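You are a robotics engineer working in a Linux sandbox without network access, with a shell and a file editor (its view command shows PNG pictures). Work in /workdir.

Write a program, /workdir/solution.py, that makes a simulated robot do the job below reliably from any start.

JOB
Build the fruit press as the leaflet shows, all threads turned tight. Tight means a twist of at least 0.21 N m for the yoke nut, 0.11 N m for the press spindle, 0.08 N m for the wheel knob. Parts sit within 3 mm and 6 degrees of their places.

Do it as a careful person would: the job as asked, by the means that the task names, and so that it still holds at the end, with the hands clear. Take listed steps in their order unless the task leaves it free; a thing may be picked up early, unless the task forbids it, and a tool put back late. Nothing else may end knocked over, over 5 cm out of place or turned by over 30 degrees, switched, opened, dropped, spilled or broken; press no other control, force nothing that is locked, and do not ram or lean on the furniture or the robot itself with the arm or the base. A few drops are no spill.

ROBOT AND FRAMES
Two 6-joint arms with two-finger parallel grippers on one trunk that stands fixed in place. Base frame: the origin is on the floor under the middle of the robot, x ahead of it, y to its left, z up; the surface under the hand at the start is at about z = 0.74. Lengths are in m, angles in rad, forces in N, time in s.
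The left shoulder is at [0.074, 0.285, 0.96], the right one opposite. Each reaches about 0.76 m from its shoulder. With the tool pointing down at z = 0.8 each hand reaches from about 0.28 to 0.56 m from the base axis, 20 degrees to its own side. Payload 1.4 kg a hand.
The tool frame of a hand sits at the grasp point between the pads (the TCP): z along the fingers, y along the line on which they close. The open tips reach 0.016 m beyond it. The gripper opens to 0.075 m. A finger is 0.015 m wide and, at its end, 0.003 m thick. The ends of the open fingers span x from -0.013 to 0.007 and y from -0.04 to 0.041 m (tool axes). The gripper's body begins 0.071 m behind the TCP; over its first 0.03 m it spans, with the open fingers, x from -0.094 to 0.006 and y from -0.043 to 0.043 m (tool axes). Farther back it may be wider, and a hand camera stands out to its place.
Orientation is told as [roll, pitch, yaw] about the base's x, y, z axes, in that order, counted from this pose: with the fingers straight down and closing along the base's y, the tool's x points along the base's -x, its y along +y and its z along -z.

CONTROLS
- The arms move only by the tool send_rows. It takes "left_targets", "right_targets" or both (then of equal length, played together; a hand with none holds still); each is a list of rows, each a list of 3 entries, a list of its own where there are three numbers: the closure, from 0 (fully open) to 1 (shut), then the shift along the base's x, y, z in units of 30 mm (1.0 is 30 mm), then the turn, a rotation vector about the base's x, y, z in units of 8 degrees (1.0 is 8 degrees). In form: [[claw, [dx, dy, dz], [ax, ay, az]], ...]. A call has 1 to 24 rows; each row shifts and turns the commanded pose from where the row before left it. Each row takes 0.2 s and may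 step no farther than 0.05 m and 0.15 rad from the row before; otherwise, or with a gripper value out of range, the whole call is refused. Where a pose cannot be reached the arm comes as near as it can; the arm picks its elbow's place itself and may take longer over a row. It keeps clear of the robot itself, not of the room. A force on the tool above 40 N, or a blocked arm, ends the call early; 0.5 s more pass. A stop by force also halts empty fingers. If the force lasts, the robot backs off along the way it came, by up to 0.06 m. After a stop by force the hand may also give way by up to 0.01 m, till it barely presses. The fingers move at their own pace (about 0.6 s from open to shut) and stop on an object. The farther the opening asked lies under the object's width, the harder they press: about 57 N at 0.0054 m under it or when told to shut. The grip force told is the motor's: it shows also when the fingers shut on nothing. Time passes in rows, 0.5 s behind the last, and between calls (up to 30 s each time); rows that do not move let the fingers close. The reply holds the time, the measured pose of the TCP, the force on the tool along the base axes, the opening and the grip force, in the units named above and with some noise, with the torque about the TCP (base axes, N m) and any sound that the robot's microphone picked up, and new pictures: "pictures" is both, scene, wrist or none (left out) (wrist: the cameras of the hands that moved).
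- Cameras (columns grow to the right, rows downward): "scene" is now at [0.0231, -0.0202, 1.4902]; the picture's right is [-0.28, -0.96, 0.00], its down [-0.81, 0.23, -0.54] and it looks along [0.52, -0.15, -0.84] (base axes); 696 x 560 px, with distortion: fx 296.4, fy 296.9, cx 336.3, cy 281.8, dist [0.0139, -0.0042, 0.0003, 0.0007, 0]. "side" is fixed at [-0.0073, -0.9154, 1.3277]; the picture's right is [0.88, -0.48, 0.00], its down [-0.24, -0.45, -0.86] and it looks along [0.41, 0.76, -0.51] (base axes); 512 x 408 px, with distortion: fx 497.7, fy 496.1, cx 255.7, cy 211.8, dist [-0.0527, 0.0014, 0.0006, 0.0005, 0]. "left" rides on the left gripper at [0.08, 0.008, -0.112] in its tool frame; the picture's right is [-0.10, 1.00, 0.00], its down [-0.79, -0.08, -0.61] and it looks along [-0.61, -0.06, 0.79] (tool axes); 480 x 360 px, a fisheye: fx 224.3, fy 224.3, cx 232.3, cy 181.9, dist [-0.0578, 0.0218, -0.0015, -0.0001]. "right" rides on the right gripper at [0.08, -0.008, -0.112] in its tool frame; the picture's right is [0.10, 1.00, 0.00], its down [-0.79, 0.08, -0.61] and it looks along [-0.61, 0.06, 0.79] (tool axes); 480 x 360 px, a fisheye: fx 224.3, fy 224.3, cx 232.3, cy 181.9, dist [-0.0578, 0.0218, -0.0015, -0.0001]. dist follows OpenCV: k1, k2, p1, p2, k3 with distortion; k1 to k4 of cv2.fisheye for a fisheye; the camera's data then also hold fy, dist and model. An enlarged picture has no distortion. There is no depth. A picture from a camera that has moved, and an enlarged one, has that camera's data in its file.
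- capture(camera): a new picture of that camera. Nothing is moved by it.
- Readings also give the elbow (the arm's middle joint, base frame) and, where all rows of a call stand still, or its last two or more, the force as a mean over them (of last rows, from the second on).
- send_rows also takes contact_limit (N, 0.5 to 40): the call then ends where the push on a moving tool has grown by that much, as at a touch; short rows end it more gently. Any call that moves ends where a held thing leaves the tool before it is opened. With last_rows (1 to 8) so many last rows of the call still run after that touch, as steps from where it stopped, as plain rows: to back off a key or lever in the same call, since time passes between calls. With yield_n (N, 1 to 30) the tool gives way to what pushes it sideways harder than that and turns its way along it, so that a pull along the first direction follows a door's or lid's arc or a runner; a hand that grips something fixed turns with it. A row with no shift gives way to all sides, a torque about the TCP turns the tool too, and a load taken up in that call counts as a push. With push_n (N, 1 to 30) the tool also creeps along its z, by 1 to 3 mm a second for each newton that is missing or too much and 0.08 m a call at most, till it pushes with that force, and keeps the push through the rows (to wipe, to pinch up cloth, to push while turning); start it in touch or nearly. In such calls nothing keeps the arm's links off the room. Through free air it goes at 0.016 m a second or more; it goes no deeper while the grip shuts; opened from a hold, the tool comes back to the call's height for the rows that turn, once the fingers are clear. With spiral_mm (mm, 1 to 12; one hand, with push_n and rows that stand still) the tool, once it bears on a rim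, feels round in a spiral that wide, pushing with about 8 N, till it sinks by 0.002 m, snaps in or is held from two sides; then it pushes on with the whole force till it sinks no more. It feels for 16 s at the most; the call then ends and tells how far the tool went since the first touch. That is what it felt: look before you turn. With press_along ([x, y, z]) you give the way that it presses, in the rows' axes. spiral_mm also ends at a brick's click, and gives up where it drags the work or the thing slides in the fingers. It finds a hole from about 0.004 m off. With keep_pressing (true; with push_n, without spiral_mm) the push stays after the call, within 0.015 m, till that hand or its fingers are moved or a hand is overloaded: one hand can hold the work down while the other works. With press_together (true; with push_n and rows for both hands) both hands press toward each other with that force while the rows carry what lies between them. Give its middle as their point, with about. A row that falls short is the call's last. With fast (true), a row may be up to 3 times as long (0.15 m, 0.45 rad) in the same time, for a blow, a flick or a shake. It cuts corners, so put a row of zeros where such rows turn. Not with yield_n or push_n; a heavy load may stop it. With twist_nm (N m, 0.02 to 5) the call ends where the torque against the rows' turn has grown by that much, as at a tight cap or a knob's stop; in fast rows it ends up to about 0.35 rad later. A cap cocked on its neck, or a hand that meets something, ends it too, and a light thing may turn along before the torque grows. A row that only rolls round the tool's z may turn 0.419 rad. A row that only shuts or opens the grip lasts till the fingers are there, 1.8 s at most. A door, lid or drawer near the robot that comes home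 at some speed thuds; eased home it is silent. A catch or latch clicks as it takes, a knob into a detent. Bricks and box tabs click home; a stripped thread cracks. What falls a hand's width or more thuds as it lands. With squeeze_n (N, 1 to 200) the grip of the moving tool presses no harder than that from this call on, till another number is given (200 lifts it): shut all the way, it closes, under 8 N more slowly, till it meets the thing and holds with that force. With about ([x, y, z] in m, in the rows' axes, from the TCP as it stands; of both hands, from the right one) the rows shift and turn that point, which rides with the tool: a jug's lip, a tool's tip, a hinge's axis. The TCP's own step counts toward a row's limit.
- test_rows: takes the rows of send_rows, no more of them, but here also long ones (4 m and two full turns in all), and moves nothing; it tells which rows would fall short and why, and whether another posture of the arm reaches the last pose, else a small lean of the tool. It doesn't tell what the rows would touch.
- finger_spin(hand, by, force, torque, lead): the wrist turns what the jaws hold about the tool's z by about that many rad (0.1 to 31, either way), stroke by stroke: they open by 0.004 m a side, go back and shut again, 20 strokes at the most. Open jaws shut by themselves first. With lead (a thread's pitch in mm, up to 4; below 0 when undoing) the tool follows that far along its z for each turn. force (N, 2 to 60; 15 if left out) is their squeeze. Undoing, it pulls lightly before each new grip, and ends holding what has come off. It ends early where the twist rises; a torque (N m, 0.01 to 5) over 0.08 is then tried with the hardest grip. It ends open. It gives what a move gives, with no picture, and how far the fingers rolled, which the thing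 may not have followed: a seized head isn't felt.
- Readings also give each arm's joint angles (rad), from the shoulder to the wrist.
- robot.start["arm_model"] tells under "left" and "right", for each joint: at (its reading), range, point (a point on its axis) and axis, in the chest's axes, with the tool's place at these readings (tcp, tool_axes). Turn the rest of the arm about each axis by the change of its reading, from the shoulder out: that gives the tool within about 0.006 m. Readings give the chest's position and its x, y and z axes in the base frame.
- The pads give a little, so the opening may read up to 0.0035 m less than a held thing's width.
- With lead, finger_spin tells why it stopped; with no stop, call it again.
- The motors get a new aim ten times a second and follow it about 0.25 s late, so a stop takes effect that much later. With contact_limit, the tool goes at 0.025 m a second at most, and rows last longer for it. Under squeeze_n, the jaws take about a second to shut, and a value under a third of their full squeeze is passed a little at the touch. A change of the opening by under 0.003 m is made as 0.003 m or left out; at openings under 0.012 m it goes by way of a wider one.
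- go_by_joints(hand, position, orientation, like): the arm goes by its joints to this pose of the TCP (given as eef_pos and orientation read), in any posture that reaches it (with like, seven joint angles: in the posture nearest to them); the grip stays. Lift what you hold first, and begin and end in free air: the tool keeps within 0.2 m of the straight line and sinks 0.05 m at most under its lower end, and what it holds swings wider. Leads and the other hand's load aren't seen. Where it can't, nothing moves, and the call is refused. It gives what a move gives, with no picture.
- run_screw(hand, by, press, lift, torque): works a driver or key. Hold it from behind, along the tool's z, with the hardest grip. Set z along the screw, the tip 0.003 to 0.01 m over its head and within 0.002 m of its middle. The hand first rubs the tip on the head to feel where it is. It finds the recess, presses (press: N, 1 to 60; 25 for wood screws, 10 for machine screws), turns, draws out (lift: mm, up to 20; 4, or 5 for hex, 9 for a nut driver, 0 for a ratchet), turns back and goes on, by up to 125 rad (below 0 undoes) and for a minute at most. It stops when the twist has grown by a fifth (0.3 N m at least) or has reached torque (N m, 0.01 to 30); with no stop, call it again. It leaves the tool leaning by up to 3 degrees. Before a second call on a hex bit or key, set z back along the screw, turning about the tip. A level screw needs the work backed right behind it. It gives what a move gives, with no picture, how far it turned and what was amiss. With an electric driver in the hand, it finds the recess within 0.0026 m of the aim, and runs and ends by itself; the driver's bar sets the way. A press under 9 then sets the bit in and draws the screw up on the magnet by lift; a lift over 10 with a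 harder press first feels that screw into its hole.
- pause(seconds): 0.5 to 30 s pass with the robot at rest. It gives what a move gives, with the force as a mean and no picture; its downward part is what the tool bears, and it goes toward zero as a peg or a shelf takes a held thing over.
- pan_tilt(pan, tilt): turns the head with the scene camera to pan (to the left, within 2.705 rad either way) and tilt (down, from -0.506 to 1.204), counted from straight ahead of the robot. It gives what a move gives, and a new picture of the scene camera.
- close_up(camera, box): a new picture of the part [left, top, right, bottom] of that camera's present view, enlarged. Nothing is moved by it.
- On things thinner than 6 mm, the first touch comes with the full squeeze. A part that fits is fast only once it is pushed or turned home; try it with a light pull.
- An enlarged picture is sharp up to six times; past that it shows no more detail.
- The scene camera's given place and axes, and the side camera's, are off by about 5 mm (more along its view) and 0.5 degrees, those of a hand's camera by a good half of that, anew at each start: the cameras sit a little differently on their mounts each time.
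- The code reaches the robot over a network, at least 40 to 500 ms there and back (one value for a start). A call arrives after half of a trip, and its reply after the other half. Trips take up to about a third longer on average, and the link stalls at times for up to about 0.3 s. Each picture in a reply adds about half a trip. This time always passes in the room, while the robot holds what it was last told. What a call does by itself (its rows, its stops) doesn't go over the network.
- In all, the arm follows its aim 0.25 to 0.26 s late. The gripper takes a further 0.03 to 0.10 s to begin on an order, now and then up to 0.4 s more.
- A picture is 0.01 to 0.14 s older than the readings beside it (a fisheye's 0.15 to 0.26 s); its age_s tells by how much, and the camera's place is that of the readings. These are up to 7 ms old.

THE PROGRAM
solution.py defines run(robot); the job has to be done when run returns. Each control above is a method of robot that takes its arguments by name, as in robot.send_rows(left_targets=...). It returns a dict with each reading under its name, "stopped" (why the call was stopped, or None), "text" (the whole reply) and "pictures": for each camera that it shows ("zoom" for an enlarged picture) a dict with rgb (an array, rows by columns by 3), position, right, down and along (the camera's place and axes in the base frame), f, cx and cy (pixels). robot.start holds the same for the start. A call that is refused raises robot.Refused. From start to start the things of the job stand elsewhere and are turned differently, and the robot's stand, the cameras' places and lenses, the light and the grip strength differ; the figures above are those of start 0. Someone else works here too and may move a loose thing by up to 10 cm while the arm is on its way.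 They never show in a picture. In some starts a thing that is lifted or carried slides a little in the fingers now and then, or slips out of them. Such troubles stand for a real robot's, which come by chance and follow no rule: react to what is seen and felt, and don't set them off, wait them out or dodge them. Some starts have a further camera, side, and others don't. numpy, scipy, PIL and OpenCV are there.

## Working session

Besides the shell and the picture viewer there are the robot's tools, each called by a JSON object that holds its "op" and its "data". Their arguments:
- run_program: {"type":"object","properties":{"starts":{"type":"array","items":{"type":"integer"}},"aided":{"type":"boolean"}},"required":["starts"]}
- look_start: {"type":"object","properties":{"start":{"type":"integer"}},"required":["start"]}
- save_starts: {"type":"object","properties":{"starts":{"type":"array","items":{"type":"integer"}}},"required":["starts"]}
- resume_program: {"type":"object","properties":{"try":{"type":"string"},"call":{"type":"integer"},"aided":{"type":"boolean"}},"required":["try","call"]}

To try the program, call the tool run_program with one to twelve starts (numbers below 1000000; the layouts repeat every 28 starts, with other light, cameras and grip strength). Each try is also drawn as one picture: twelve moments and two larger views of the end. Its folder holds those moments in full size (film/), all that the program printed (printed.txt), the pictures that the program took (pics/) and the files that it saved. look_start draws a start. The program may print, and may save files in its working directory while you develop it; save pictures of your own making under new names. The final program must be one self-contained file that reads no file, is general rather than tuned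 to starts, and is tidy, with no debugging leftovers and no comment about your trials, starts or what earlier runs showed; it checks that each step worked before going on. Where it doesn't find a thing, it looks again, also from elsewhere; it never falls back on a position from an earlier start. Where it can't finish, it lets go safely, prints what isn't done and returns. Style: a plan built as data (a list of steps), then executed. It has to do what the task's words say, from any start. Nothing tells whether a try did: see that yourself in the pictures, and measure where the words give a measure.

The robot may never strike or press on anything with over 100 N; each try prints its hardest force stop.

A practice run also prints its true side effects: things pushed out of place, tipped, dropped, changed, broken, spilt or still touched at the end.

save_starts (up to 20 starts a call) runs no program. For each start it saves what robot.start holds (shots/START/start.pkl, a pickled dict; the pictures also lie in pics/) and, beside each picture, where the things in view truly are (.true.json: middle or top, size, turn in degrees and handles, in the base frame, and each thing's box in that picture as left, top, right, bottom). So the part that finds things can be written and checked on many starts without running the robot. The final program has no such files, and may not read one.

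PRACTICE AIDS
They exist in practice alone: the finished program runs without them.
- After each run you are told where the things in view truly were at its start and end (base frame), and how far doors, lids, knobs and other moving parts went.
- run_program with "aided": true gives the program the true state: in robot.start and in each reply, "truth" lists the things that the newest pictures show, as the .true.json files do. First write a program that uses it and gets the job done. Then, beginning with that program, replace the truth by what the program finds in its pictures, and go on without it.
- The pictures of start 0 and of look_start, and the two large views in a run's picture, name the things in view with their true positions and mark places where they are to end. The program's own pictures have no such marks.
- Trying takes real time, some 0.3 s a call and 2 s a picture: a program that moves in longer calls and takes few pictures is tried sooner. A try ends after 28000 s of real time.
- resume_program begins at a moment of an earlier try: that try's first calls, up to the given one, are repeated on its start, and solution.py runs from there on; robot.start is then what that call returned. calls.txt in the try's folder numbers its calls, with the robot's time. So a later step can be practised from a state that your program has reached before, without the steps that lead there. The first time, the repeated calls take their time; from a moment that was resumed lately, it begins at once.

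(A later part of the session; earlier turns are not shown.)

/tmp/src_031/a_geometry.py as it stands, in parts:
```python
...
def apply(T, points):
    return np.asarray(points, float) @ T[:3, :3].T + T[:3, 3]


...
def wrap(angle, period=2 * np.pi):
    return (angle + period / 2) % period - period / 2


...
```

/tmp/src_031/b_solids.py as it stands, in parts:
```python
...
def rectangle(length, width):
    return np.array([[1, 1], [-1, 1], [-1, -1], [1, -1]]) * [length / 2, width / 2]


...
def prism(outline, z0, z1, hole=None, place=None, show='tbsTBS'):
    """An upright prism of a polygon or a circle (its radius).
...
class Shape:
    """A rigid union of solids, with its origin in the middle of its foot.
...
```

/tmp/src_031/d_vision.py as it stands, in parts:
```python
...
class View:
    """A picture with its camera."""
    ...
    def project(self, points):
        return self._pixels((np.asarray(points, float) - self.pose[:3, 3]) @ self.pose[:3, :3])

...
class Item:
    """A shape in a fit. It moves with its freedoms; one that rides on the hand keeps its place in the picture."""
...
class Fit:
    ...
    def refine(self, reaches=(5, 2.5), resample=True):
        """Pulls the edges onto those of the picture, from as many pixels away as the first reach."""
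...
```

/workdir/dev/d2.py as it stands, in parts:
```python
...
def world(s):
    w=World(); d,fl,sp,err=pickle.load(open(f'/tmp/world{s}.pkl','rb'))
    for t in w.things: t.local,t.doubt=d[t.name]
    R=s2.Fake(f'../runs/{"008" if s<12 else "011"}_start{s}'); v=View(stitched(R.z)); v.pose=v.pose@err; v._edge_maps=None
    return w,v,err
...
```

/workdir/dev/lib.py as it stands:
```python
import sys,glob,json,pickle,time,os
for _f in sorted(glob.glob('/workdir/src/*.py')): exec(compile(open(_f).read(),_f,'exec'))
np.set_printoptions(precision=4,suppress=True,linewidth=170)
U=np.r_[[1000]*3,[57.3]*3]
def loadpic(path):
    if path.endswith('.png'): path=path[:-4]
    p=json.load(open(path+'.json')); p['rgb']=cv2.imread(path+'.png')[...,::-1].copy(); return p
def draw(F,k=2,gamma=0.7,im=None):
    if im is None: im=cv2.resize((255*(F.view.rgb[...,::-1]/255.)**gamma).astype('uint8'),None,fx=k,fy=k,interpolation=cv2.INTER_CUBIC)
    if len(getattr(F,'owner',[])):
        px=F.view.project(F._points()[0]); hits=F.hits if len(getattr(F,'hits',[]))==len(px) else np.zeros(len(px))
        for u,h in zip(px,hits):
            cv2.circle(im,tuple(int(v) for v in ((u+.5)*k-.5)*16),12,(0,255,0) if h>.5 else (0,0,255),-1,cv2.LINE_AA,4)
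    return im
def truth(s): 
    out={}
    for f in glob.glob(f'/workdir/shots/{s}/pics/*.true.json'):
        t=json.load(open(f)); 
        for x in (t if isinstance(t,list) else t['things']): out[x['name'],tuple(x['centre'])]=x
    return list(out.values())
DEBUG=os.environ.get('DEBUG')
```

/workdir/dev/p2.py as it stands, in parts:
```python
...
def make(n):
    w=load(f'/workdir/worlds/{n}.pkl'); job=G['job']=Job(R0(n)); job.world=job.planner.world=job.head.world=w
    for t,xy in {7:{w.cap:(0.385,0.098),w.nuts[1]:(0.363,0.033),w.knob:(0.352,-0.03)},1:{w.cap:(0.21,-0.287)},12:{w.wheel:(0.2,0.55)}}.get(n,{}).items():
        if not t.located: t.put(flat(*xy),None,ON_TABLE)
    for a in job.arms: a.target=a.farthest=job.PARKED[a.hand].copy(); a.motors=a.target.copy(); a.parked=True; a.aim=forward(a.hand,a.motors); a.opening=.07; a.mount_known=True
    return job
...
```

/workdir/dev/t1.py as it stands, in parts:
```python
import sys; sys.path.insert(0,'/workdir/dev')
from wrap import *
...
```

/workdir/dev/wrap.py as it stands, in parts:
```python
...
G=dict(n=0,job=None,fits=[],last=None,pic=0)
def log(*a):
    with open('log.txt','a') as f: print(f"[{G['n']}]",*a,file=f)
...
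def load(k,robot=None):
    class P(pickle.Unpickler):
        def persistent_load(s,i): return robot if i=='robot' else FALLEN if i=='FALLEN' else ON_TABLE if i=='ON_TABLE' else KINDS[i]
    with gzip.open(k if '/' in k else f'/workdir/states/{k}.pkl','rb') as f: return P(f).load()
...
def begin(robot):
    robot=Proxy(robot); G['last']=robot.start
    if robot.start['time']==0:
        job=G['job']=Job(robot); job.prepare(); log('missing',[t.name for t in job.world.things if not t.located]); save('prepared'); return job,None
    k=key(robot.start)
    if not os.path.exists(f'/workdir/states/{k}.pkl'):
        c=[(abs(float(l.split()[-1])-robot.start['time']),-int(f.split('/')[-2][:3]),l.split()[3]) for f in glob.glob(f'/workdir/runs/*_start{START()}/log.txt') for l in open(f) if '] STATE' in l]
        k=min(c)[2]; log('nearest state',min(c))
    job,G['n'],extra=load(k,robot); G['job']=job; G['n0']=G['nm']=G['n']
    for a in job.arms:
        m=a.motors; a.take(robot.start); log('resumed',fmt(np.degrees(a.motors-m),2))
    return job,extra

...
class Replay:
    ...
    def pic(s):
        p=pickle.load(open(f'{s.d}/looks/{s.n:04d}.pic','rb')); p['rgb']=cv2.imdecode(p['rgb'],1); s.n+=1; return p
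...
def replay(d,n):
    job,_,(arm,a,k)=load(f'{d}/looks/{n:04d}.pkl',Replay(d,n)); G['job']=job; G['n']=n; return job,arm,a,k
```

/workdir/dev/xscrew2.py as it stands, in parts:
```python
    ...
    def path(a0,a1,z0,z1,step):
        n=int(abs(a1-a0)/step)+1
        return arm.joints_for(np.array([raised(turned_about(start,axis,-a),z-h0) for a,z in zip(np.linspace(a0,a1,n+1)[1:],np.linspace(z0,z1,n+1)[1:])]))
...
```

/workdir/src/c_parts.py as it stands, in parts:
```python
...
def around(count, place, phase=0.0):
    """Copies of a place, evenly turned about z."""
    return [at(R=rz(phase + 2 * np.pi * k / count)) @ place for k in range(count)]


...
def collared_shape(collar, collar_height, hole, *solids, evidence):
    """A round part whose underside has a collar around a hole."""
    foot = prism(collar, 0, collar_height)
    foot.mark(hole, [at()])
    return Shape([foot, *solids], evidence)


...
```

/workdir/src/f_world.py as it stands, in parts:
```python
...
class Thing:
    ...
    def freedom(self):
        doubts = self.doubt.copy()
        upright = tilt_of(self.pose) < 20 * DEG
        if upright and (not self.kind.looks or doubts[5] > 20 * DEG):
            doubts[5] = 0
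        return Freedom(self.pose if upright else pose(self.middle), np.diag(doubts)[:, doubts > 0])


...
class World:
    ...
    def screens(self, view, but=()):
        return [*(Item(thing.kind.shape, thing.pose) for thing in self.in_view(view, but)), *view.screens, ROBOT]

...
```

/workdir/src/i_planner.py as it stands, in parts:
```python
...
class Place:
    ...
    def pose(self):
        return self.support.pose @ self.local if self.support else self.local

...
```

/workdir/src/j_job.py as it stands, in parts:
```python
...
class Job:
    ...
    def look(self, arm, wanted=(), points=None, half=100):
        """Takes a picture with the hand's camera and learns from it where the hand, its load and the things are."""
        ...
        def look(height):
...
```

View /workdir/v/a.png

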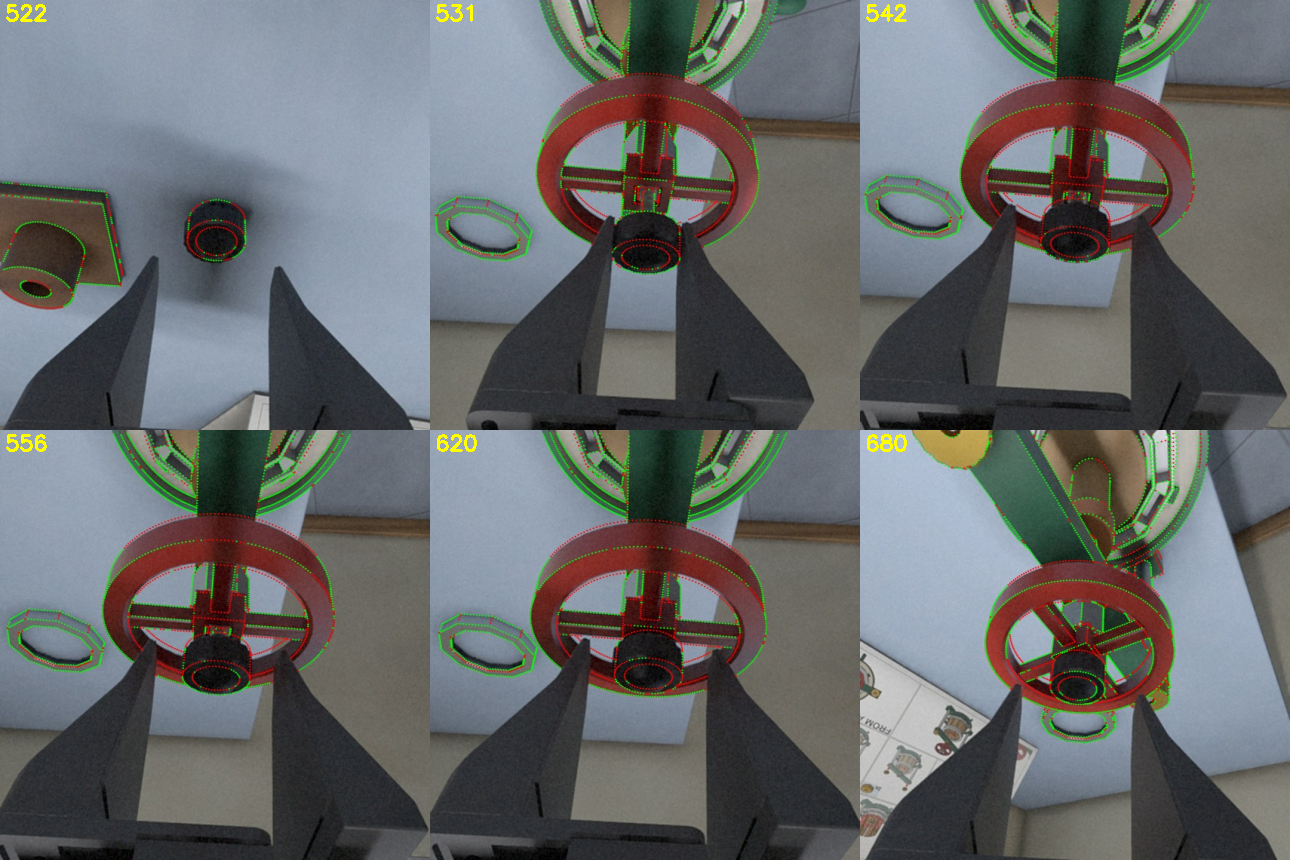

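```bash
cd /workdir; grep -l "crack" runs/*/log.txt; for d in runs/032_start0 runs/032_start13; do grep -A1 "torque grew" $d/log.txt | grep -v "^--" | cut -c1-60 | head -0; done; grep -h "AT a \|AT blocked" runs/0[12]*/log.txt runs/03[01]*/log.txt | cut -c1-70 | head -90
```

```text
[277] AT a 0.52 (-0.0 0.8 1.8) yaw 29.8 lag 0.2 M 0.04 F (-2 -0 2) w 2
[278] AT a 1.05 (-0.8 -0.4 1.9) yaw 59.7 lag 0.3 M 0.03 F (1 -0 -0) w 
[279] AT a 1.57 (-0.4 -0.6 1.6) yaw 90.1 lag -0.1 M 0.07 F (-4 -1 0) w
[280] AT a 2.09 (-0.5 -1.0 1.4) yaw 119.8 lag 0.2 M 0.06 F (2 1 1) w 2
[281] AT a 2.62 (-0.6 -1.4 1.3) yaw 150.1 lag -0.1 M 0.08 F (2 1 2) w 
[282] AT a 3.14 (-1.4 -1.4 1.3) yaw 179.8 lag 0.2 M 0.05 F (3 3 2) w 2
[285] AT a 0.52 (0.0 0.4 2.6) yaw 29.9 lag 0.1 M 0.08 F (-2 -1 -1) w 2
[286] AT a 1.05 (-0.6 -0.3 2.5) yaw 59.8 lag 0.2 M 0.03 F (-1 -0 1) w 
[287] AT a 1.57 (-0.6 -0.6 2.4) yaw 90.0 lag -0.0 M 0.06 F (-2 -1 1) w
[288] AT a 2.09 (-0.5 -1.3 2.0) yaw 119.8 lag 0.2 M 0.09 F (1 0 1) w 2
[289] AT a 2.62 (-0.8 -1.1 2.2) yaw 150.1 lag -0.1 M 0.07 F (2 1 2) w 
[290] AT a 3.14 (-0.9 -1.2 1.9) yaw 179.7 lag 0.3 M 0.04 F (0 1 -0) w 
[293] AT a 0.52 (0.7 0.7 2.0) yaw 29.8 lag 0.2 M 0.08 F (-2 -1 0) w 26
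[294] AT a 1.05 (0.2 -0.6 1.5) yaw 60.0 lag -0.0 M 0.06 F (-4 -1 -0) w
[295] AT a 1.57 (0.2 -1.1 1.6) yaw 90.1 lag -0.1 M 0.02 F (-3 -1 0) w 
[296] AT a 2.09 (-0.2 -1.7 1.2) yaw 119.8 lag 0.2 M 0.05 F (1 -0 -2) w
[297] AT a 2.62 (-0.8 -1.9 1.0) yaw 149.7 lag 0.3 M 0.04 F (1 0 -1) w 
[298] AT a 3.14 (-1.4 -1.9 1.4) yaw 179.5 lag 0.5 M 0.06 F (1 2 1) w 2
[301] AT a 0.52 (0.6 0.9 2.9) yaw 30.2 lag -0.2 M 0.01 F (-1 1 1) w 26
[302] AT a 1.05 (0.4 -0.5 2.6) yaw 60.2 lag -0.2 M 0.04 F (-1 -0 0) w 
[303] AT a 1.57 (0.3 -1.3 2.3) yaw 89.9 lag 0.1 M 0.05 F (-3 0 0) w 26
[304] AT a 2.09 (-0.1 -2.0 2.2) yaw 119.9 lag 0.1 M 0.07 F (-1 -1 -1) 
[305] AT a 2.62 (-0.7 -1.8 2.3) yaw 149.7 lag 0.3 M 0.04 F (-0 1 -0) w
[306] AT a 3.14 (-1.6 -1.9 2.5) yaw 180.1 lag -0.1 M 0.04 F (2 2 2) w 
[309] AT a 0.52 (1.6 0.9 2.4) yaw 30.3 lag -0.3 M 0.07 F (-1 -0 0) w 2
[310] AT a 1.05 (1.0 -0.9 2.0) yaw 60.1 lag -0.1 M 0.07 F (-4 -1 0) w 
[311] AT a 1.57 (0.8 -1.8 1.9) yaw 90.4 lag -0.4 M 0.07 F (-3 -1 0) w 
[312] AT a 2.09 (-0.0 -2.8 1.7) yaw 119.7 lag 0.3 M 0.02 F (1 0 -0) w 
[313] AT a 2.62 (-1.1 -2.9 1.8) yaw 149.8 lag 0.2 M 0.07 F (0 1 -0) w 
[314] AT a 3.14 (-2.0 -2.3 1.6) yaw 180.3 lag -0.3 M 0.05 F (4 4 1) w 
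[317] AT a 0.52 (1.3 0.7 2.8) yaw 30.1 lag -0.1 M 0.06 F (-1 -1 1) w 2
[318] AT a 1.05 (1.1 -0.8 2.7) yaw 60.4 lag -0.4 M 0.10 F (-4 -1 1) w 
[319] AT a 1.57 (0.5 -1.7 2.5) yaw 90.2 lag -0.2 M 0.07 F (-3 1 -1) w 
[320] AT a 2.09 (0.1 -2.4 2.2) yaw 120.1 lag -0.1 M 0.04 F (1 2 0) w 2
[321] AT a 2.62 (-0.9 -2.5 2.3) yaw 149.6 lag 0.4 M 0.05 F (2 1 0) w 2
[322] AT a 3.14 (-1.8 -2.3 2.2) yaw 180.1 lag -0.1 M 0.07 F (0 2 1) w 
[326] AT blocked (-0.0 1.0 3.8) yaw 12.7 lag 0.0 M -0.06 F (-1 0 0) w 
[327] AT a 0.26 (0.1 1.0 3.1) yaw 13.0 lag 1.7 M 0.03 F (2 3 10) w 26.
[328] AT a 0.29 (0.1 1.2 3.3) yaw 14.1 lag 2.6 M 0.17 F (1 0 4) w 26.6
[329] AT a 0.33 (0.1 1.1 3.3) yaw 16.0 lag 2.8 M 0.23 F (-3 0 3) w 26.
[330] AT a 0.36 (0.0 1.1 3.2) yaw 17.9 lag 2.8 M 0.22 F (-3 -2 1) w 26
[331] AT a 0.40 (0.1 1.1 3.2) yaw 20.0 lag 2.8 M 0.26 F (-4 -2 3) w 26
[332] AT a 0.43 (0.2 1.2 3.1) yaw 21.5 lag 3.3 M 0.36 F (-4 -2 4) w 26
[333] AT a 0.47 (0.3 1.1 3.1) yaw 23.1 lag 3.7 M 0.29 F (-2 -1 4) w 26
[334] AT a 0.50 (0.2 1.0 3.2) yaw 24.9 lag 3.9 M 0.38 F (-1 -1 4) w 26
[335] AT a 0.54 (0.3 0.8 3.1) yaw 26.4 lag 4.3 M 0.41 F (-1 -1 4) w 26
[336] AT a 0.57 (0.4 0.9 3.3) yaw 27.9 lag 4.8 M 0.44 F (-1 -2 3) w 26
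[337] AT a 0.61 (0.4 0.9 3.2) yaw 29.8 lag 5.0 M 0.48 F (-1 -2 3) w 26
[338] AT a 0.64 (0.3 0.8 3.2) yaw 31.3 lag 5.5 M 0.57 F (-1 -1 4) w 26
[339] AT a 0.68 (0.5 0.8 3.2) yaw 33.1 lag 5.7 M 0.59 F (-3 -2 4) w 26
[340] AT a 0.71 (0.5 0.7 3.2) yaw 34.9 lag 5.9 M 0.66 F (-1 -1 2) w 26
[341] AT a 0.75 (0.6 0.7 3.2) yaw 36.6 lag 6.2 M 0.72 F (-2 -2 3) w 26
[342] AT a 0.78 (0.7 0.7 3.2) yaw 38.3 lag 6.5 M 0.73 F (-2 -2 3) w 26
[343] AT a 0.82 (0.8 0.5 3.1) yaw 40.0 lag 6.8 M 0.79 F (-3 -2 3) w 26
[344] AT a 0.85 (0.4 -0.1 2.9) yaw 41.6 lag 7.2 M 0.79 F (-1 -0 6) w 2
[345] AT a 0.89 (0.5 -0.2 2.9) yaw 43.4 lag 7.5 M 0.86 F (-1 -0 4) w 2
[346] AT a 0.92 (0.8 -0.3 3.0) yaw 45.2 lag 7.6 M 0.90 F (-2 -1 4) w 2
[347] AT a 0.96 (1.0 -0.3 3.0) yaw 47.0 lag 7.9 M 0.89 F (-2 -2 4) w 2
[348] AT a 0.99 (1.2 -0.4 2.9) yaw 49.5 lag 7.4 M 0.82 F (-1 -2 5) w 2
[349] AT a 1.03 (1.7 -0.5 2.9) yaw 51.9 lag 6.9 M 0.75 F (-2 -1 4) w 2
[350] AT a 1.06 (1.9 -0.5 2.9) yaw 53.8 lag 7.0 M 0.74 F (-1 -0 4) w 2
[351] AT a 1.10 (2.2 -0.8 2.9) yaw 56.2 lag 6.7 M 0.74 F (-1 -0 4) w 2
[352] AT a 1.13 (2.7 -1.2 2.9) yaw 58.8 lag 6.1 M 0.75 F (-2 -1 4) w 2
[353] AT a 1.17 (3.1 -1.4 2.9) yaw 60.9 lag 6.0 M 0.66 F (-3 -1 3) w 2
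[354] AT a 1.20 (3.7 -1.8 3.0) yaw 63.2 lag 5.6 M 0.60 F (-2 0 4) w 28
[355] AT a 1.24 (4.1 -2.4 3.0) yaw 65.7 lag 5.2 M 0.58 F (-2 -1 4) w 2
[356] AT a 1.27 (4.4 -2.7 3.1) yaw 68.0 lag 4.9 M 0.52 F (-4 -1 3) w 2
[357] AT a 1.31 (5.4 -4.3 3.2) yaw 73.5 lag 1.4 M -0.06 F (-2 0 3) w 2
[358] AT a 1.34 (5.7 -5.0 3.0) yaw 75.6 lag 1.3 M 0.04 F (-5 -0 2) w 2
[359] AT a 1.38 (5.9 -5.4 3.1) yaw 77.2 lag 1.7 M 0.06 F (-4 0 4) w 27
[360] AT a 1.41 (5.9 -5.7 2.8) yaw 78.7 lag 2.2 M 0.07 F (-3 -1 4) w 2
[361] AT a 1.45 (6.2 -6.4 3.1) yaw 80.4 lag 2.5 M 0.15 F (-4 0 4) w 27
[362] AT a 1.48 (6.4 -7.0 3.0) yaw 82.5 lag 2.4 M 0.17 F (-3 -1 4) w 2
[363] AT a 1.52 (6.7 -7.3 3.1) yaw 84.2 lag 2.8 M 0.25 F (-3 -1 4) w 2
[364] AT a 1.55 (6.8 -7.7 3.1) yaw 85.7 lag 3.2 M 0.31 F (-3 -0 4) w 2
[365] AT a 1.59 (7.0 -8.0 3.1) yaw 87.2 lag 3.7 M 0.39 F (-4 -2 3) w 2
[366] AT a 1.62 (7.2 -8.4 3.2) yaw 88.7 lag 4.2 M 0.39 F (-4 0 4) w 26
[367] AT a 1.66 (7.5 -8.7 3.2) yaw 90.6 lag 4.3 M 0.44 F (-3 -2 5) w 2
[436] AT blocked h -1.0 yaw 113.5 M -0.15 F (0 0 1) w 20.9
[437] AT a 2.02 h -1.1 yaw 113.7 M 0.16 F (1 -0 -0) w 20.9
[438] AT a 2.05 h -1.2 yaw 115.1 M 0.22 F (1 1 1) w 20.9
[439] AT a 2.09 h -1.2 yaw 117.1 M 0.22 F (2 2 2) w 20.9
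[440] AT a 2.12 h -1.2 yaw 118.8 M 0.26 F (2 1 0) w 20.9
[441] AT a 2.16 h -1.2 yaw 119.7 M 0.43 F (1 -0 1) w 20.9
```

```bash
cd /workdir; export OMP_NUM_THREADS=1 OPENBLAS_NUM_THREADS=1; cat > dev/zoom.py <<'E'
import sys; sys.path.insert(0,'/workdir/dev')
from wrap import *
# zoom.py run thing half gamma n...
d,name,half,gam=sys.argv[1:5]; ims=[]; half=float(half)
for n in map(int,sys.argv[5:]):
    job,arm,a,k=replay('runs/'+d,n); v=View(arm.robot.pic()); v.pose=arm.pose@arm.mount
    t=eval('job.world.'+name); p=apply(arm.pose@arm.hold,t.kind.shape.centre) if arm.held is t else t.middle if t.located else t.trace
    c=v.project(p[None])[0]; kk=215/half
    im=cv2.warpAffine((255*(v.rgb[...,::-1]/255.)**float(gam)).astype('uint8'),np.array([[kk,0,215-kk*c[0]],[0,kk,215-kk*c[1]]]),(430,430),flags=cv2.INTER_CUBIC)
    ims.append(cv2.putText(im,str(n),(5,20),0,.7,(0,255,255),2))
ims+=[ims[0]*0]*(-len(ims)%3)
cv2.imwrite('v/a.png',np.vstack([np.hstack(ims[k:k+3]) for k in range(0,len(ims),3)]))
E
python3 dev/zoom.py 032_start13 knob 60 .45 522 531 542 578 620 680; cat src/b_solids.py | sed -n 1,194p | head -150
```

```text
# ---------------------------------------------------------------- solid models (given in mm, kept in m)

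EDGE_STEP = 1.2 * MM


def polygon(corners, apothem, phase=0.0):
    """A regular polygon; one of its sides faces the direction phase."""
    angles = phase + (np.arange(corners) + 0.5) * 2 * np.pi / corners
    return np.c_[np.cos(angles), np.sin(angles)] * apothem / np.cos(np.pi / corners)


def rectangle(length, width):
    return np.array([[1, 1], [-1, 1], [-1, -1], [1, -1]]) * [length / 2, width / 2]


def at(x=0.0, y=0.0, z=0.0, R=None):
    return pose(np.array([x, y, z]) * MM, R)


def line_points(a, b):
    count = max(1, int(norm(b - a) / EDGE_STEP))
    points = a + np.outer((np.arange(count) + 0.5) / count, b - a)
    return np.c_[points, np.tile((b - a) / norm(b - a), (count, 1))]


def outline_points(outline, z):
    if np.isscalar(outline):
        count = max(12, int(2 * np.pi * outline / EDGE_STEP))
        angles = np.arange(count) * 2 * np.pi / count
        c, s = np.cos(angles), np.sin(angles)
        return np.c_[outline * c, outline * s, np.full(count, z), -s, c, np.zeros(count)]
    corners = np.c_[outline, np.full(len(outline), z)]
    return np.vstack([line_points(a, b) for a, b in zip(corners, np.roll(corners, -1, 0))])


def side_planes(outline, inscribed):
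    if np.isscalar(outline):
        corners = 12 if outline < 10 * MM else 32
        outline = polygon(corners, outline * (np.cos(np.pi / corners) if inscribed else 1))
    along = np.roll(outline, -1, 0) - outline
    normals = np.c_[along[:, 1], -along[:, 0]] / norm(along, axis=1, keepdims=True)
    return np.c_[normals, np.zeros(len(outline)), -(normals * outline).sum(1)]


@dataclass
class Solid:
    """A convex body less an optional convex hole, both as planes (n, d) with n.p + d < 0 inside."""
    planes: np.ndarray
    hole: np.ndarray
    edges: np.ndarray        # rows of a point and a direction, on edges that show in pictures
    skin: np.ndarray         # points on its surface
    barrel: tuple = None     # ends and radius of a round side, whose outline depends on the view

    def __post_init__(self):
        self.centre = (self.skin.min(0) + self.skin.max(0)) / 2
        self.radius = norm(self.skin - self.centre, axis=1).max()

    def mark(self, radius, places):
        """Adds the edges of round holes that only need to be seen."""
        rim = outline_points(radius * MM, 0)
        self.edges = np.vstack([self.edges] + [np.c_[apply(place, rim[:, :3]), rim[:, 3:]] for place in places])

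    def moved(self, T):
        edges = np.c_[apply(T, self.edges[:, :3]), self.edges[:, 3:] @ T[:3, :3].T]
        return Solid(self.planes @ inv(T), None if self.hole is None else self.hole @ inv(T), edges,
                     apply(T, self.skin), self.barrel and (*apply(T, self.barrel[:2]), self.barrel[2]))

    def depth(self, points):
        """About how deep the points lie inside; below zero outside."""
        depth = -(points @ self.planes[:, :3].T + self.planes[:, 3]).max(1)
        return depth if self.hole is None else np.minimum(depth, (points @ self.hole[:, :3].T + self.hole[:, 3]).max(1))

    def heights(self, T, x, y):
        """With the solid at T: the height of its top over the points (x, y), or -inf where it is not."""
        def sides(planes):
            planes = planes @ inv(T)
            return x[..., None] * planes[:, 0] + y[..., None] * planes[:, 1] + planes[:, 3], planes[:, 2]
        level, slope = sides(self.planes)
        z = -level / np.where(np.abs(slope) < 1e-6, 1e-6, slope)
        top = np.where(slope > -1e-6, z, np.inf).min(-1)
        there = top > np.where(slope <= -1e-6, z, -np.inf).max(-1)
        if self.hole is not None and abs(T[2, 2]) > 0.99:
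            level, slope = sides(self.hole)
            there &= (level + np.where(there, top, 0)[..., None] * slope).max(-1) > 0
        return np.where(there, top, -np.inf)

    def hides(self, points, eye):
        """Which of the points it hides from the eye."""
        def span(planes, margin):
            start = points @ planes[:, :3].T + planes[:, 3] + margin
            rate = planes[:, :3] @ eye + planes[:, 3] + margin - start
            crossing = -start / np.where(np.abs(rate) < 1e-9, 1e-9, rate)
            return (np.where(rate <= -1e-9, crossing, 0).max(1).clip(0),
                    np.where(rate > -1e-9, crossing, 1).min(1).clip(max=1))
        enter, leave = span(self.planes, 0.15 * MM)
        inside = (leave - enter).clip(0)
        if self.hole is not None:
            hole_enter, hole_leave = span(self.hole, -0.15 * MM)
            inside -= (np.minimum(leave, hole_leave) - np.maximum(enter, hole_enter)).clip(0)
        return inside * norm(points - eye, axis=1) > 0.1 * MM


def prism(outline, z0, z1, hole=None, place=None, show='tbsTBS'):
    """An upright prism of a polygon or a circle (its radius).

    show names the edges to look for in pictures: top, bottom and side, in capitals those of the hole."""
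    z0, z1 = z0 * MM, z1 * MM
    edges, skin, barrel = [np.zeros((0, 6))], [], None
    for shape, letters in ((outline, 'tbs'), (hole, 'TBS')):
        if shape is None:
            continue
        shape = shape * MM
        edges += [outline_points(shape, z) for z, letter in zip((z1, z0), letters) if letter in show]
        skin += [outline_points(shape, z)[::3, :3] for z in np.linspace(z0, z1, 2 + int((z1 - z0) / 0.006))]
        if letters[2] in show and not np.isscalar(shape):
            edges += [line_points(np.r_[corner, z0], np.r_[corner, z1]) for corner in shape]
        elif letters[2] == 's' and 's' in show:
            barrel = (UP * z0, UP * z1, shape)
    planes = np.vstack([side_planes(outline * MM, True), [0, 0, 1, -z1], [0, 0, -1, z0]])
    solid = Solid(planes, None if hole is None else side_planes(hole * MM, False), np.vstack(edges), np.vstack(skin),
                  barrel)
    return solid if place is None else solid.moved(place)


def hull(corners):
    """The convex hull of the corners, with no edges to look for."""
    corners = np.array(corners, float) * MM
    planes = np.unique(ConvexHull(corners).equations.round(7), axis=0)
    skin = np.vstack([line_points(a, b)[::4, :3] for a, b in itertools.combinations(corners, 2)] + [corners])
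    skin = skin[(skin @ planes[:, :3].T + planes[:, 3]).max(1) > -0.2 * MM]
    skin = skin[np.unique((skin / 0.004).round(), axis=0, return_index=True)[1]]
    return Solid(planes, None, np.zeros((0, 6)), np.vstack([skin, corners]))


def wire(corners):
    """A line through the corners that shows in pictures and hides nothing."""
    edges = np.vstack([line_points(a * MM, b * MM) for a, b in zip(corners, corners[1:])])
    return Solid(np.array([[0.0, 0, 0, 1]]), None, edges, edges[:, :3])


class Shape:
    """A rigid union of solids, with its origin in the middle of its foot.

    evidence: the share of its edges that a picture has to show, in all and in the direction that shows worst."""

    def __init__(self, solids, evidence=(0.48, 0.36)):
        self.solids, self.evidence = solids, evidence
        self.edges = np.vstack([solid.edges for solid in solids])
        self.skin = np.vstack([solid.skin for solid in solids])
```

View /workdir/v/a.png

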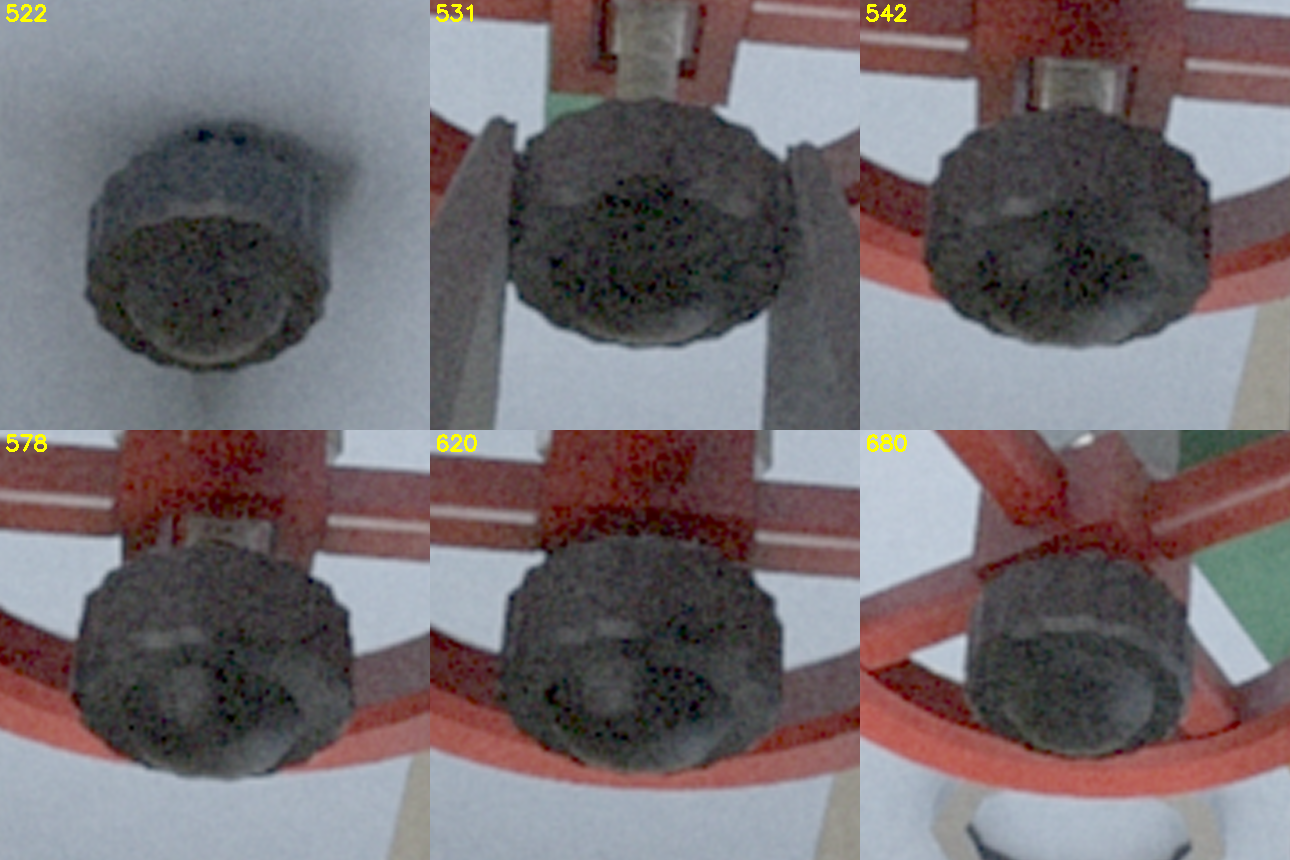

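```bash
cd /workdir; export OMP_NUM_THREADS=1 OPENBLAS_NUM_THREADS=1; sed -n 150,194p src/b_solids.py; sed -n 60,215p src/d_vision.py
```

```text
        self.skin = np.vstack([solid.skin for solid in solids])
        self.centre = (self.skin.min(0) + self.skin.max(0)) / 2
        self.radius = norm(self.skin - self.centre, axis=1).max()
        self.height = self.skin[:, 2].max()

    def cloud(self, step):
        """Points all over its surface, about that far apart."""
        grid = np.stack(np.meshgrid(*map(np.arange, self.skin.min(0) + 1e-4, self.skin.max(0), [step] * 3)), -1)
        grid = grid.reshape(-1, 3)
        depth = np.max([solid.depth(grid) for solid in self.solids], 0)
        points = np.vstack([self.skin[::-1], grid[(depth > 0) & (depth < step)]])
        return points[np.unique((points / step * 1.3).round(), axis=0, return_index=True)[1]]

    def lying(self, R):
        """The pose in which it lies on the ground, turned by R, with its middle over the origin."""
        skin = self.skin @ R.T
        return pose(-np.r_[(R @ self.centre)[:2], skin[:, 2].min()], R)

    def edges_from(self, eye):
        rows = [self.edges]
        for low, high, radius in (solid.barrel for solid in self.solids if solid.barrel):
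            axis = (high - low) / norm(high - low)
            toward = eye - low - axis * np.dot(eye - low, axis)
            cosine = radius / max(norm(toward), 1e-9)
            if cosine < 0.7:
                toward /= norm(toward)
                for side in (-1, 1):
                    out = radius * (cosine * toward + side * np.sqrt(1 - cosine ** 2) * np.cross(axis, toward))
                    rows.append(line_points(low + out, high + out))
        return np.vstack(rows)

    def hides(self, points, eye):
        rays = points - eye
        rays /= norm(rays, axis=1, keepdims=True)
        hidden = np.zeros(len(points), bool)

        def passing(thing, among):
            toward = thing.centre - eye
            return among[toward @ toward - (rays[among] @ toward) ** 2 < thing.radius ** 2]
        near = passing(self, np.arange(len(points)))
        for solid in self.solids if len(near) else ():
            some = passing(solid, near[~hidden[near]])
            if len(some):
                hidden[some] = solid.hides(points[some], eye)
        return hidden
        return power / (power + 4 * self.faint ** 2) * (power > self.faint ** 2)

    def edges_across(self, pixels, normals, reach, keep=4):
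        """The strongest edges on a line through each pixel: their offsets along the normal, and strengths."""
        steps = np.arange(-reach - 1, reach + 1.01, 0.5, dtype=np.float32)
        grid = (pixels[:, None] + steps[:, None] * normals[:, None]).astype(np.float32)
        gx, gy = (cv2.remap(g, grid, None, cv2.INTER_CUBIC) for g in (self.gx, self.gy))
        nx, ny = normals[:, :1, None].astype(np.float32), normals[:, 1:, None].astype(np.float32)
        across, along = ((gx * nx + gy * ny) ** 2).sum(2), ((gy * nx - gx * ny) ** 2).sum(2)
        before, here, after = across[:, :-2], across[:, 1:-1], across[:, 2:]
        strength = self._strength(here, along[:, 1:-1]) * ((here >= before) & (here > after))
        where = steps[1:-1] + 0.25 * (after - before) / np.maximum(2 * here - before - after, 1e-6)
        best = np.argsort(-strength * (1 - 0.3 * (steps[1:-1] / reach) ** 2), 1)[:, :keep]
        return np.take_along_axis(where, best, 1).clip(-99, 99), np.take_along_axis(strength, best, 1)

    def edge_maps(self, width=3):
        """For eight directions, how much each pixel's neighbourhood stands out by an edge across that direction."""
        if width not in self._edge_maps:
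            xx, xy, yy = (self.gx ** 2).sum(2), (self.gx * self.gy).sum(2), (self.gy ** 2).sum(2)
            maps = []
            for angle in np.arange(8) * np.pi / 8:
                c, s = np.float32(np.cos(angle)), np.float32(np.sin(angle))
                across = c * c * xx + 2 * c * s * xy + s * s * yy
                edges = self._strength(across, 1.5 * (xx + yy - across)).astype(np.float32)
                near = cv2.GaussianBlur(cv2.dilate(edges, np.ones((width, width))), (0, 0), width / 3)
                maps.append(near - 0.5 * cv2.blur(near, (7 * width, 7 * width)))
            self._edge_maps[width] = np.pad(np.array(maps), ((0, 0), (1, 1), (1, 1)))
        return self._edge_maps[width]


# ---------------------------------------------------------------- fitting models to a picture

@dataclass(eq=False)
class Freedom:
    """How far something may lie from where it is thought to be: columns of spread are twists in the pivot frame."""
    pivot: np.ndarray
    spread: np.ndarray

    def motion(self, amounts):
        return self.pivot @ offset(self.spread @ amounts) @ inv(self.pivot)

    def rates(self, points):
        """How the points move with each column (n by 3 by columns)."""
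        shifts, turns = self.pivot[:3, :3] @ self.spread[:3], self.pivot[:3, :3] @ self.spread[3:]
        return shifts + np.cross(turns.T, (points - self.pivot[:3, 3])[:, None]).transpose(0, 2, 1)


def freedom(pivot, shift_mm, turn_deg):
    spread = np.diag(np.r_[np.broadcast_to(shift_mm, 3) * MM, np.broadcast_to(turn_deg, 3) * DEG])
    return Freedom(pivot, spread[:, spread.any(0)])


@dataclass(eq=False)
class Item:
    """A shape in a fit. It moves with its freedoms; one that rides on the hand keeps its place in the picture."""
    shape: Shape
    pose: np.ndarray
    freedoms: tuple = ()
    rides: bool = False
    seen: int = 0            # edge points in view
    match: float = 0.0       # share of them that lie on an edge of the picture
    weakest: float = 0.0     # the same for the direction of edges that fits worst

    @property
    def fits(self):
        return self.seen >= 12 and self.match >= self.shape.evidence[0] and self.weakest >= self.shape.evidence[1]


def hidden(points, eye, items):
    """Which points the items hide from the eye."""
    behind = np.zeros(len(points), bool)
    for item in items:
        back = inv(item.pose)
        behind[~behind] = item.shape.hides(apply(back, points[~behind]), apply(back, eye))
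    return behind


class Fit:
    """Moves a camera and some items, within their freedoms, till the items' edges lie on those of a picture."""
    SPACING = 3.0            # px between edge points
    NOISE = 1.2              # px; allows for errors that neighbouring points share

    def __init__(self, view, items, camera=None, screens=(), after=None):
        """after: a fit of other items to the same picture, whose result is taken as given."""
        self.view, self.items, self.camera, self.screens = view, items, camera, list(screens)
        self.columns, count = (dict(after.columns), len(after.amounts)) if after else ({}, 0)
        for free in ([camera] if camera else []) + [f for item in items for f in item.freedoms]:
            if free not in self.columns:
                self.columns[free] = slice(count, count + free.spread.shape[1])
                count += free.spread.shape[1]
        self.amounts, self.covariance, self.score = np.zeros(count), np.eye(count), 0.0
        if after:
            known = len(after.amounts)
            self.amounts[:known], self.covariance[:known, :known] = after.amounts, after.covariance
        self.expected, self.sureness = self.amounts.copy(), inv(self.covariance)

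    def start_from(self, other):
        for free in self.columns.keys() & other.columns.keys():
            self.amounts[self.columns[free]] = other.amounts[other.columns[free]]
        return self

    def moved(self, free):
        return free.motion(self.amounts[self.columns[free]]) if free else np.eye(4)

    def pose_of(self, item):
        """The item's fitted pose; for one that rides, as it would be with the camera unmoved."""
        T = item.pose
        for free in item.freedoms[::-1]:
            T = self.moved(free) @ T
        return T

    def _apparent(self, item):
        return self.pose_of(item) if item.rides else inv(self.moved(self.camera)) @ self.pose_of(item)

    def _sample(self):
        """Picks the edge points that are in view."""
        eye, poses = self.view.pose[:3, 3], [self._apparent(item) for item in self.items + self.screens]
        local, owner = [], []
        for index, (item, T) in enumerate(zip(self.items, poses)):
            edges = item.shape.edges_from(apply(inv(T), eye))
            scale = self.view.focal[0] / norm(apply(T, item.shape.centre) - eye)
            edges = edges[::max(1, int(round(self.SPACING / (scale * EDGE_STEP))))]
            points = apply(T, edges[:, :3])
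            rays = (points - eye) / norm(points - eye, axis=1, keepdims=True)
            good = self.view.inside(self.view.project(points)) & (rays @ self.view.pose[:3, 2] > 0.2)
            good &= np.abs((rays * (edges[:, 3:] @ T[:3, :3].T)).sum(1)) < 0.96
            local.append(edges[good])
            owner.append(np.full(good.sum(), index))
        self.local, self.owner = np.vstack(local), np.concatenate(owner)
        visible = ~hidden(self._points()[0], eye, [Item(item.shape, T) for item, T in zip(self.items + self.screens, poses)])
        self.local, self.owner = self.local[visible], self.owner[visible]
        return len(self.owner) >= 8

    def count(self):
        """How many edge points are in view."""
        self._sample()
        return len(self.owner)

    def _points(self):
        poses = np.array([self._apparent(item) for item in self.items])[self.owner]
        return (np.einsum('nij,nj->ni', poses[:, :3, :3], self.local[:, :3]) + poses[:, :3, 3],
                np.einsum('nij,nj->ni', poses[:, :3, :3], self.local[:, 3:]))

    def _linearise(self):
        """The points' pixels, the edges' normals there, and how the pixels move with the amounts."""
        points, directions = self._points()
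        pixels, slopes = self.view.slopes(points)
        along = np.einsum('nij,nj->ni', slopes, directions)
        normals = np.c_[-along[:, 1], along[:, 0]] / (norm(along, axis=1, keepdims=True) + 1e-12)
        rates = np.zeros((len(points), 3, len(self.amounts)))
        camera = self.moved(self.camera)
        for index, item in enumerate(self.items):
            mine = np.flatnonzero(self.owner == index)
            for free in item.freedoms if len(mine) else ():
                rates[mine, :, self.columns[free]] = (free.rates(points[mine]) if item.rides else
                                                      camera[:3, :3].T @ free.rates(apply(camera, points[mine])))
```

```bash
cd /workdir; export OMP_NUM_THREADS=1 OPENBLAS_NUM_THREADS=1; cat > dev/refit.py <<'E'
import sys; sys.path.insert(0,'/workdir/dev')
from wrap import *
import wrap
wrap.log=lambda *a:None
os.chdir('/tmp')
def collect(name,runs,limit=14,minseen=60):
    out=[]
    for d,ns in runs:
        for n in ns:
            job,arm,a,k=replay('/workdir/runs/'+d,n); t=eval('job.world.'+name)
            v=job.look(arm,*a,**k); G['fits']=[]
            if arm.held is t: T=arm.pose@arm.hold; sc=job.world.screens(v)[:-2]+[ROBOT]; sc=[s for s in job.world.screens(v) if s.shape is not t.kind.shape]
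            elif t.located and t.sighting and t.sighting.seen>minseen: T=t.pose; sc=job.world.screens(v,[t])
            else: continue
            out.append((f'{d[:3]}/{d[9:]}:{n}',v,T,sc))
    return out
def rate(shape,data,detail=False,spread=(1.5,1.5,.7)):
    r=[]
    for name,v,T,sc in data:
        it=Item(shape,T,(freedom(T,spread,(.5,.5,1)),)); Fit(v,[it],None,sc).refine((5,3,2)); G['fits']=[]; r.append((it.match,it.weakest,it.seen))
    if detail: print(' '.join(f'{d[0]} {s}/{m*100:.0f}/{w*100:.0f}' for d,(m,w,s) in zip(data,r)))
    return np.mean([m for m,_,_ in r])
def descend(make,p,data,steps=(1,.5,.25),**k):
    p=dict(p); best=rate(make(**p),data,True,**k)
    for st in steps:
        for _ in range(2):
            for key in p:
                for s in (1,-1):
                    while True:
                        q={**p,key:p[key]+s*st}; v=rate(make(**q),data,**k)
                        if v<=best+.001: break
                        p,best=q,v
        print(round(best,3),{k:round(v,2) for k,v in p.items()},flush=True)
    rate(make(**p),data,True,**k); return p
E
cat > dev/t2.py <<'E'
from refit import *
def looks(d,word):
    return [int(l[1:l.index(']')]) for l in open(f'/workdir/runs/{d}/log.txt') if ' LOOK' in l and word in l]
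K=collect('knob',[('032_start13',[60,61,522,528,531,542,578,620,680]),('032_start0',looks('032_start0','knob:')[:4]),('032_start3',looks('032_start3','knob:')[:2])] if 0 else [('032_start13',[522,528,531,542,578,620,680]),('032_start0',looks('032_start0','knob:')[:4]),('032_start3',looks('032_start3','knob:')[:2])])
rate(KNOB.shape,K,True)
descend(lambda r,z0,z1: collared_shape(8,2,3,prism(r,z0,z1),evidence=(0,0)),dict(r=12.9,z0=2.3,z1=14.6),K,steps=(.5,.25))
E
cd dev; time python3 t2.py 2>&1 | cut -c1-600
```

```text
032/13:522 169/44/33 032/13:528 157/36/33 032/13:531 153/37/26 032/13:542 169/32/26 032/13:578 169/31/26 032/13:620 169/29/23 032/13:680 170/47/44 032/0:19 168/67/61 032/0:34 83/53/49 032/0:35 169/43/34 032/0:47 168/41/33 032/3:43 167/66/54 032/3:60 75/63/52
032/13:522 122/47/31 032/13:528 107/44/35 032/13:531 106/49/33 032/13:542 122/38/31 032/13:578 122/34/26 032/13:620 122/33/28 032/13:680 123/53/45 032/0:19 121/56/42 032/0:34 60/64/62 032/0:35 121/50/42 032/0:47 121/44/39 032/3:43 120/62/56 032/3:60 57/56/51
0.552 {'r': 13.4, 'z0': 2.3, 'z1': 14.6}
0.552 {'r': 13.4, 'z0': 2.3, 'z1': 14.6}
032/13:522 126/56/51 032/13:528 89/44/39 032/13:531 88/50/44 032/13:542 126/44/36 032/13:578 126/47/43 032/13:620 126/42/36 032/13:680 127/53/50 032/0:19 126/73/68 032/0:34 63/69/60 032/0:35 125/58/50 032/0:47 125/65/57 032/3:43 125/59/54 032/3:60 56/58/53
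real	0m7.839s
user	0m7.191s
sys	0m0.199s
```

```bash
cd /workdir; export OMP_NUM_THREADS=1 OPENBLAS_NUM_THREADS=1; python3 -c "
import json,glob
t=json.load(open('shots/13/pics/000_scene.true.json'))
for x in (t if isinstance(t,list) else t['things']):
    if any(k in x['name'] for k in ('knob','wheel','nut','cap')): print({k:x[k] for k in x if k!='box'})
"; python3 dev/sm.py runs/032_start3 | cut -c1-170; cat > dev/t2.py <<'E'
from refit import *
def looks(d,word):
    return [int(l[1:l.index(']')]) for l in open(f'/workdir/runs/{d}/log.txt') if ' LOOK' in l and word in l]
W=collect('wheel',[('032_start13',looks('032_start13','wheel:')[:9]+[620,680]),('032_start0',looks('032_start0','wheel:')[:6])],minseen=300)
def mk(ro,ri,z0,z1,h,h0,h1,hole,s,s0,s1):
    return Shape([prism(ro,z0,z1,ri), prism(rectangle(2*h,2*h), h0, h1, rectangle(2*hole,2*hole))]+[prism(rectangle(26.5,2*s), s0,s1, place=place, show='tb') for place in around(4, at(23.2))])
descend(mk,dict(ro=45.8,ri=36.1,z0=0,z1=12.1,h=10,h0=0,h1=13,hole=5.1,s=3.6,s0=2.9,s1=9.5),W,steps=(1,.5),spread=(1.5,1.5,.2))
E
cd dev; time python3 t2.py 2>&1 | cut -c1-600
```

```text
{'name': 'thrust cap', 'centre': [0.405, -0.169, 0.748], 'size': [0.035, 0.035, 0.017], 'yaw': -102.0, 'tilt': 0, 'foot_top_z': [0.74, 0.757]}
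== runs/032_start3
  13 NOTE slide hoop left 40 (758 202 747) (-99.0 13.9 0.0)
  32 NOTE slid (671 210 747)
32 knob right 0/0 10/10 31.0 >table @31
  !lib.Blocked: the fingers do not get around the knob
  46 NOTE mishap the fingers do not get around the knob
46 thrust cap right 40/50 10/10 25.6 >table @46 put@56 calls 10+10 looks 4 (-0.7 -0.4 -4.3 -0.6 1.0 0.0)
66 thrust cap right 0/0 10/10 14.8 >table @65 put@73 calls 7+9 looks 5 (0.3 0.2 0.6 0.3 -0.5 0.0)
82 thrust cap left 50/40 10/10 10.6 >table @81
  !lib.Blocked: the fingers do not get around the thrust cap
  91 NOTE mishap the fingers do not get around the thrust cap
91 first nut left 40/50 6/10 21.6 >table @91 put@99 calls 8+9 looks 5 (0.1 -0.1 4.2 0.6 0.4 -0.0)
108 first nut right 50/40 10/10 10.2 >table @107 put@115 calls 7+10 looks 4 (5.1 -5.0 0.0 -0.0 0.0 0.0)
  125 NOTE forget first nut (401.3 -31.6 747.7)
  125 MISSING None ['first nut']
  134 FOUND first nut (400 -31 748) tilt 0 None
  134 NOTE still missing []
  137 NOTE side first nut FLIPPED ['153/68/64', '226/70/62']
138 first nut right 40/50 10/10 21.6 >table @138
  141 NOTE side first nut same ['190/71/70', '119/74/66'] put@145
  154 NOTE side first nut same ['221/63/60', '151/60/57'] calls 7+9 looks 4 (-0.2 0.2 2.9 -0.6 -0.6 0.0)
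154 first nut left 42/50 6/10 8.5 >table @153
  159 NOTE side first nut FLIPPED ['123/46/42', '148/49/46'] calls 5+0 looks 2 (-51.7 25.3 14.4 71.1 55.5 -11.1)
159 first nut right 50/40 10/10 7.9 >table @157
  164 NOTE side first nut FLIPPED ['151/58/55', '222/60/57'] calls 5+0 looks 2 (-14.3 39.7 14.4 -72.2 54.2 12.7)
164 first nut left 42/50 6/10 8.5 >table @162
  169 NOTE side first nut FLIPPED ['131/43/41', '157/44/41'] calls 5+0 looks 2 (-51.7 25.5 14.4 71.5 55.0 -11.6)
169 first nut right 50/40 10/10 7.9 >table @167
  174 NOTE side first nut FLIPPED ['151/59/55', '221/61/58'] calls 5+0 looks 2 (-14.4 39.6 14.4 -71.9 54.6 12.2)
174 first nut left 42/50 6/10 8.5 >table @172
  179 NOTE side first nut FLIPPED ['137/47/43', '159/47/43'] calls 5+0 looks 2 (-52.0 26.0 14.4 71.6 54.9 -11.8)
032/13:620 760/51/48 032/13:680 868/57/53
0.689 {'ro': 45.8, 'ri': 38.1, 'z0': 1, 'z1': 13.1, 'h': 10, 'h0': -1, 'h1': 13, 'hole': 5.1, 's': 3.6, 's0': 2.9, 's1': 9.5}
0.713 {'ro': 46.3, 'ri': 38.1, 'z0': 1.5, 'z1': 12.6, 'h': 10, 'h0': -1, 'h1': 13, 'hole': 5.1, 's': 3.6, 's0': 2.9, 's1': 9.5}
032/13:620 798/73/66 032/13:680 907/70/67
real	0m12.553s
user	0m11.788s
sys	0m0.197s
```

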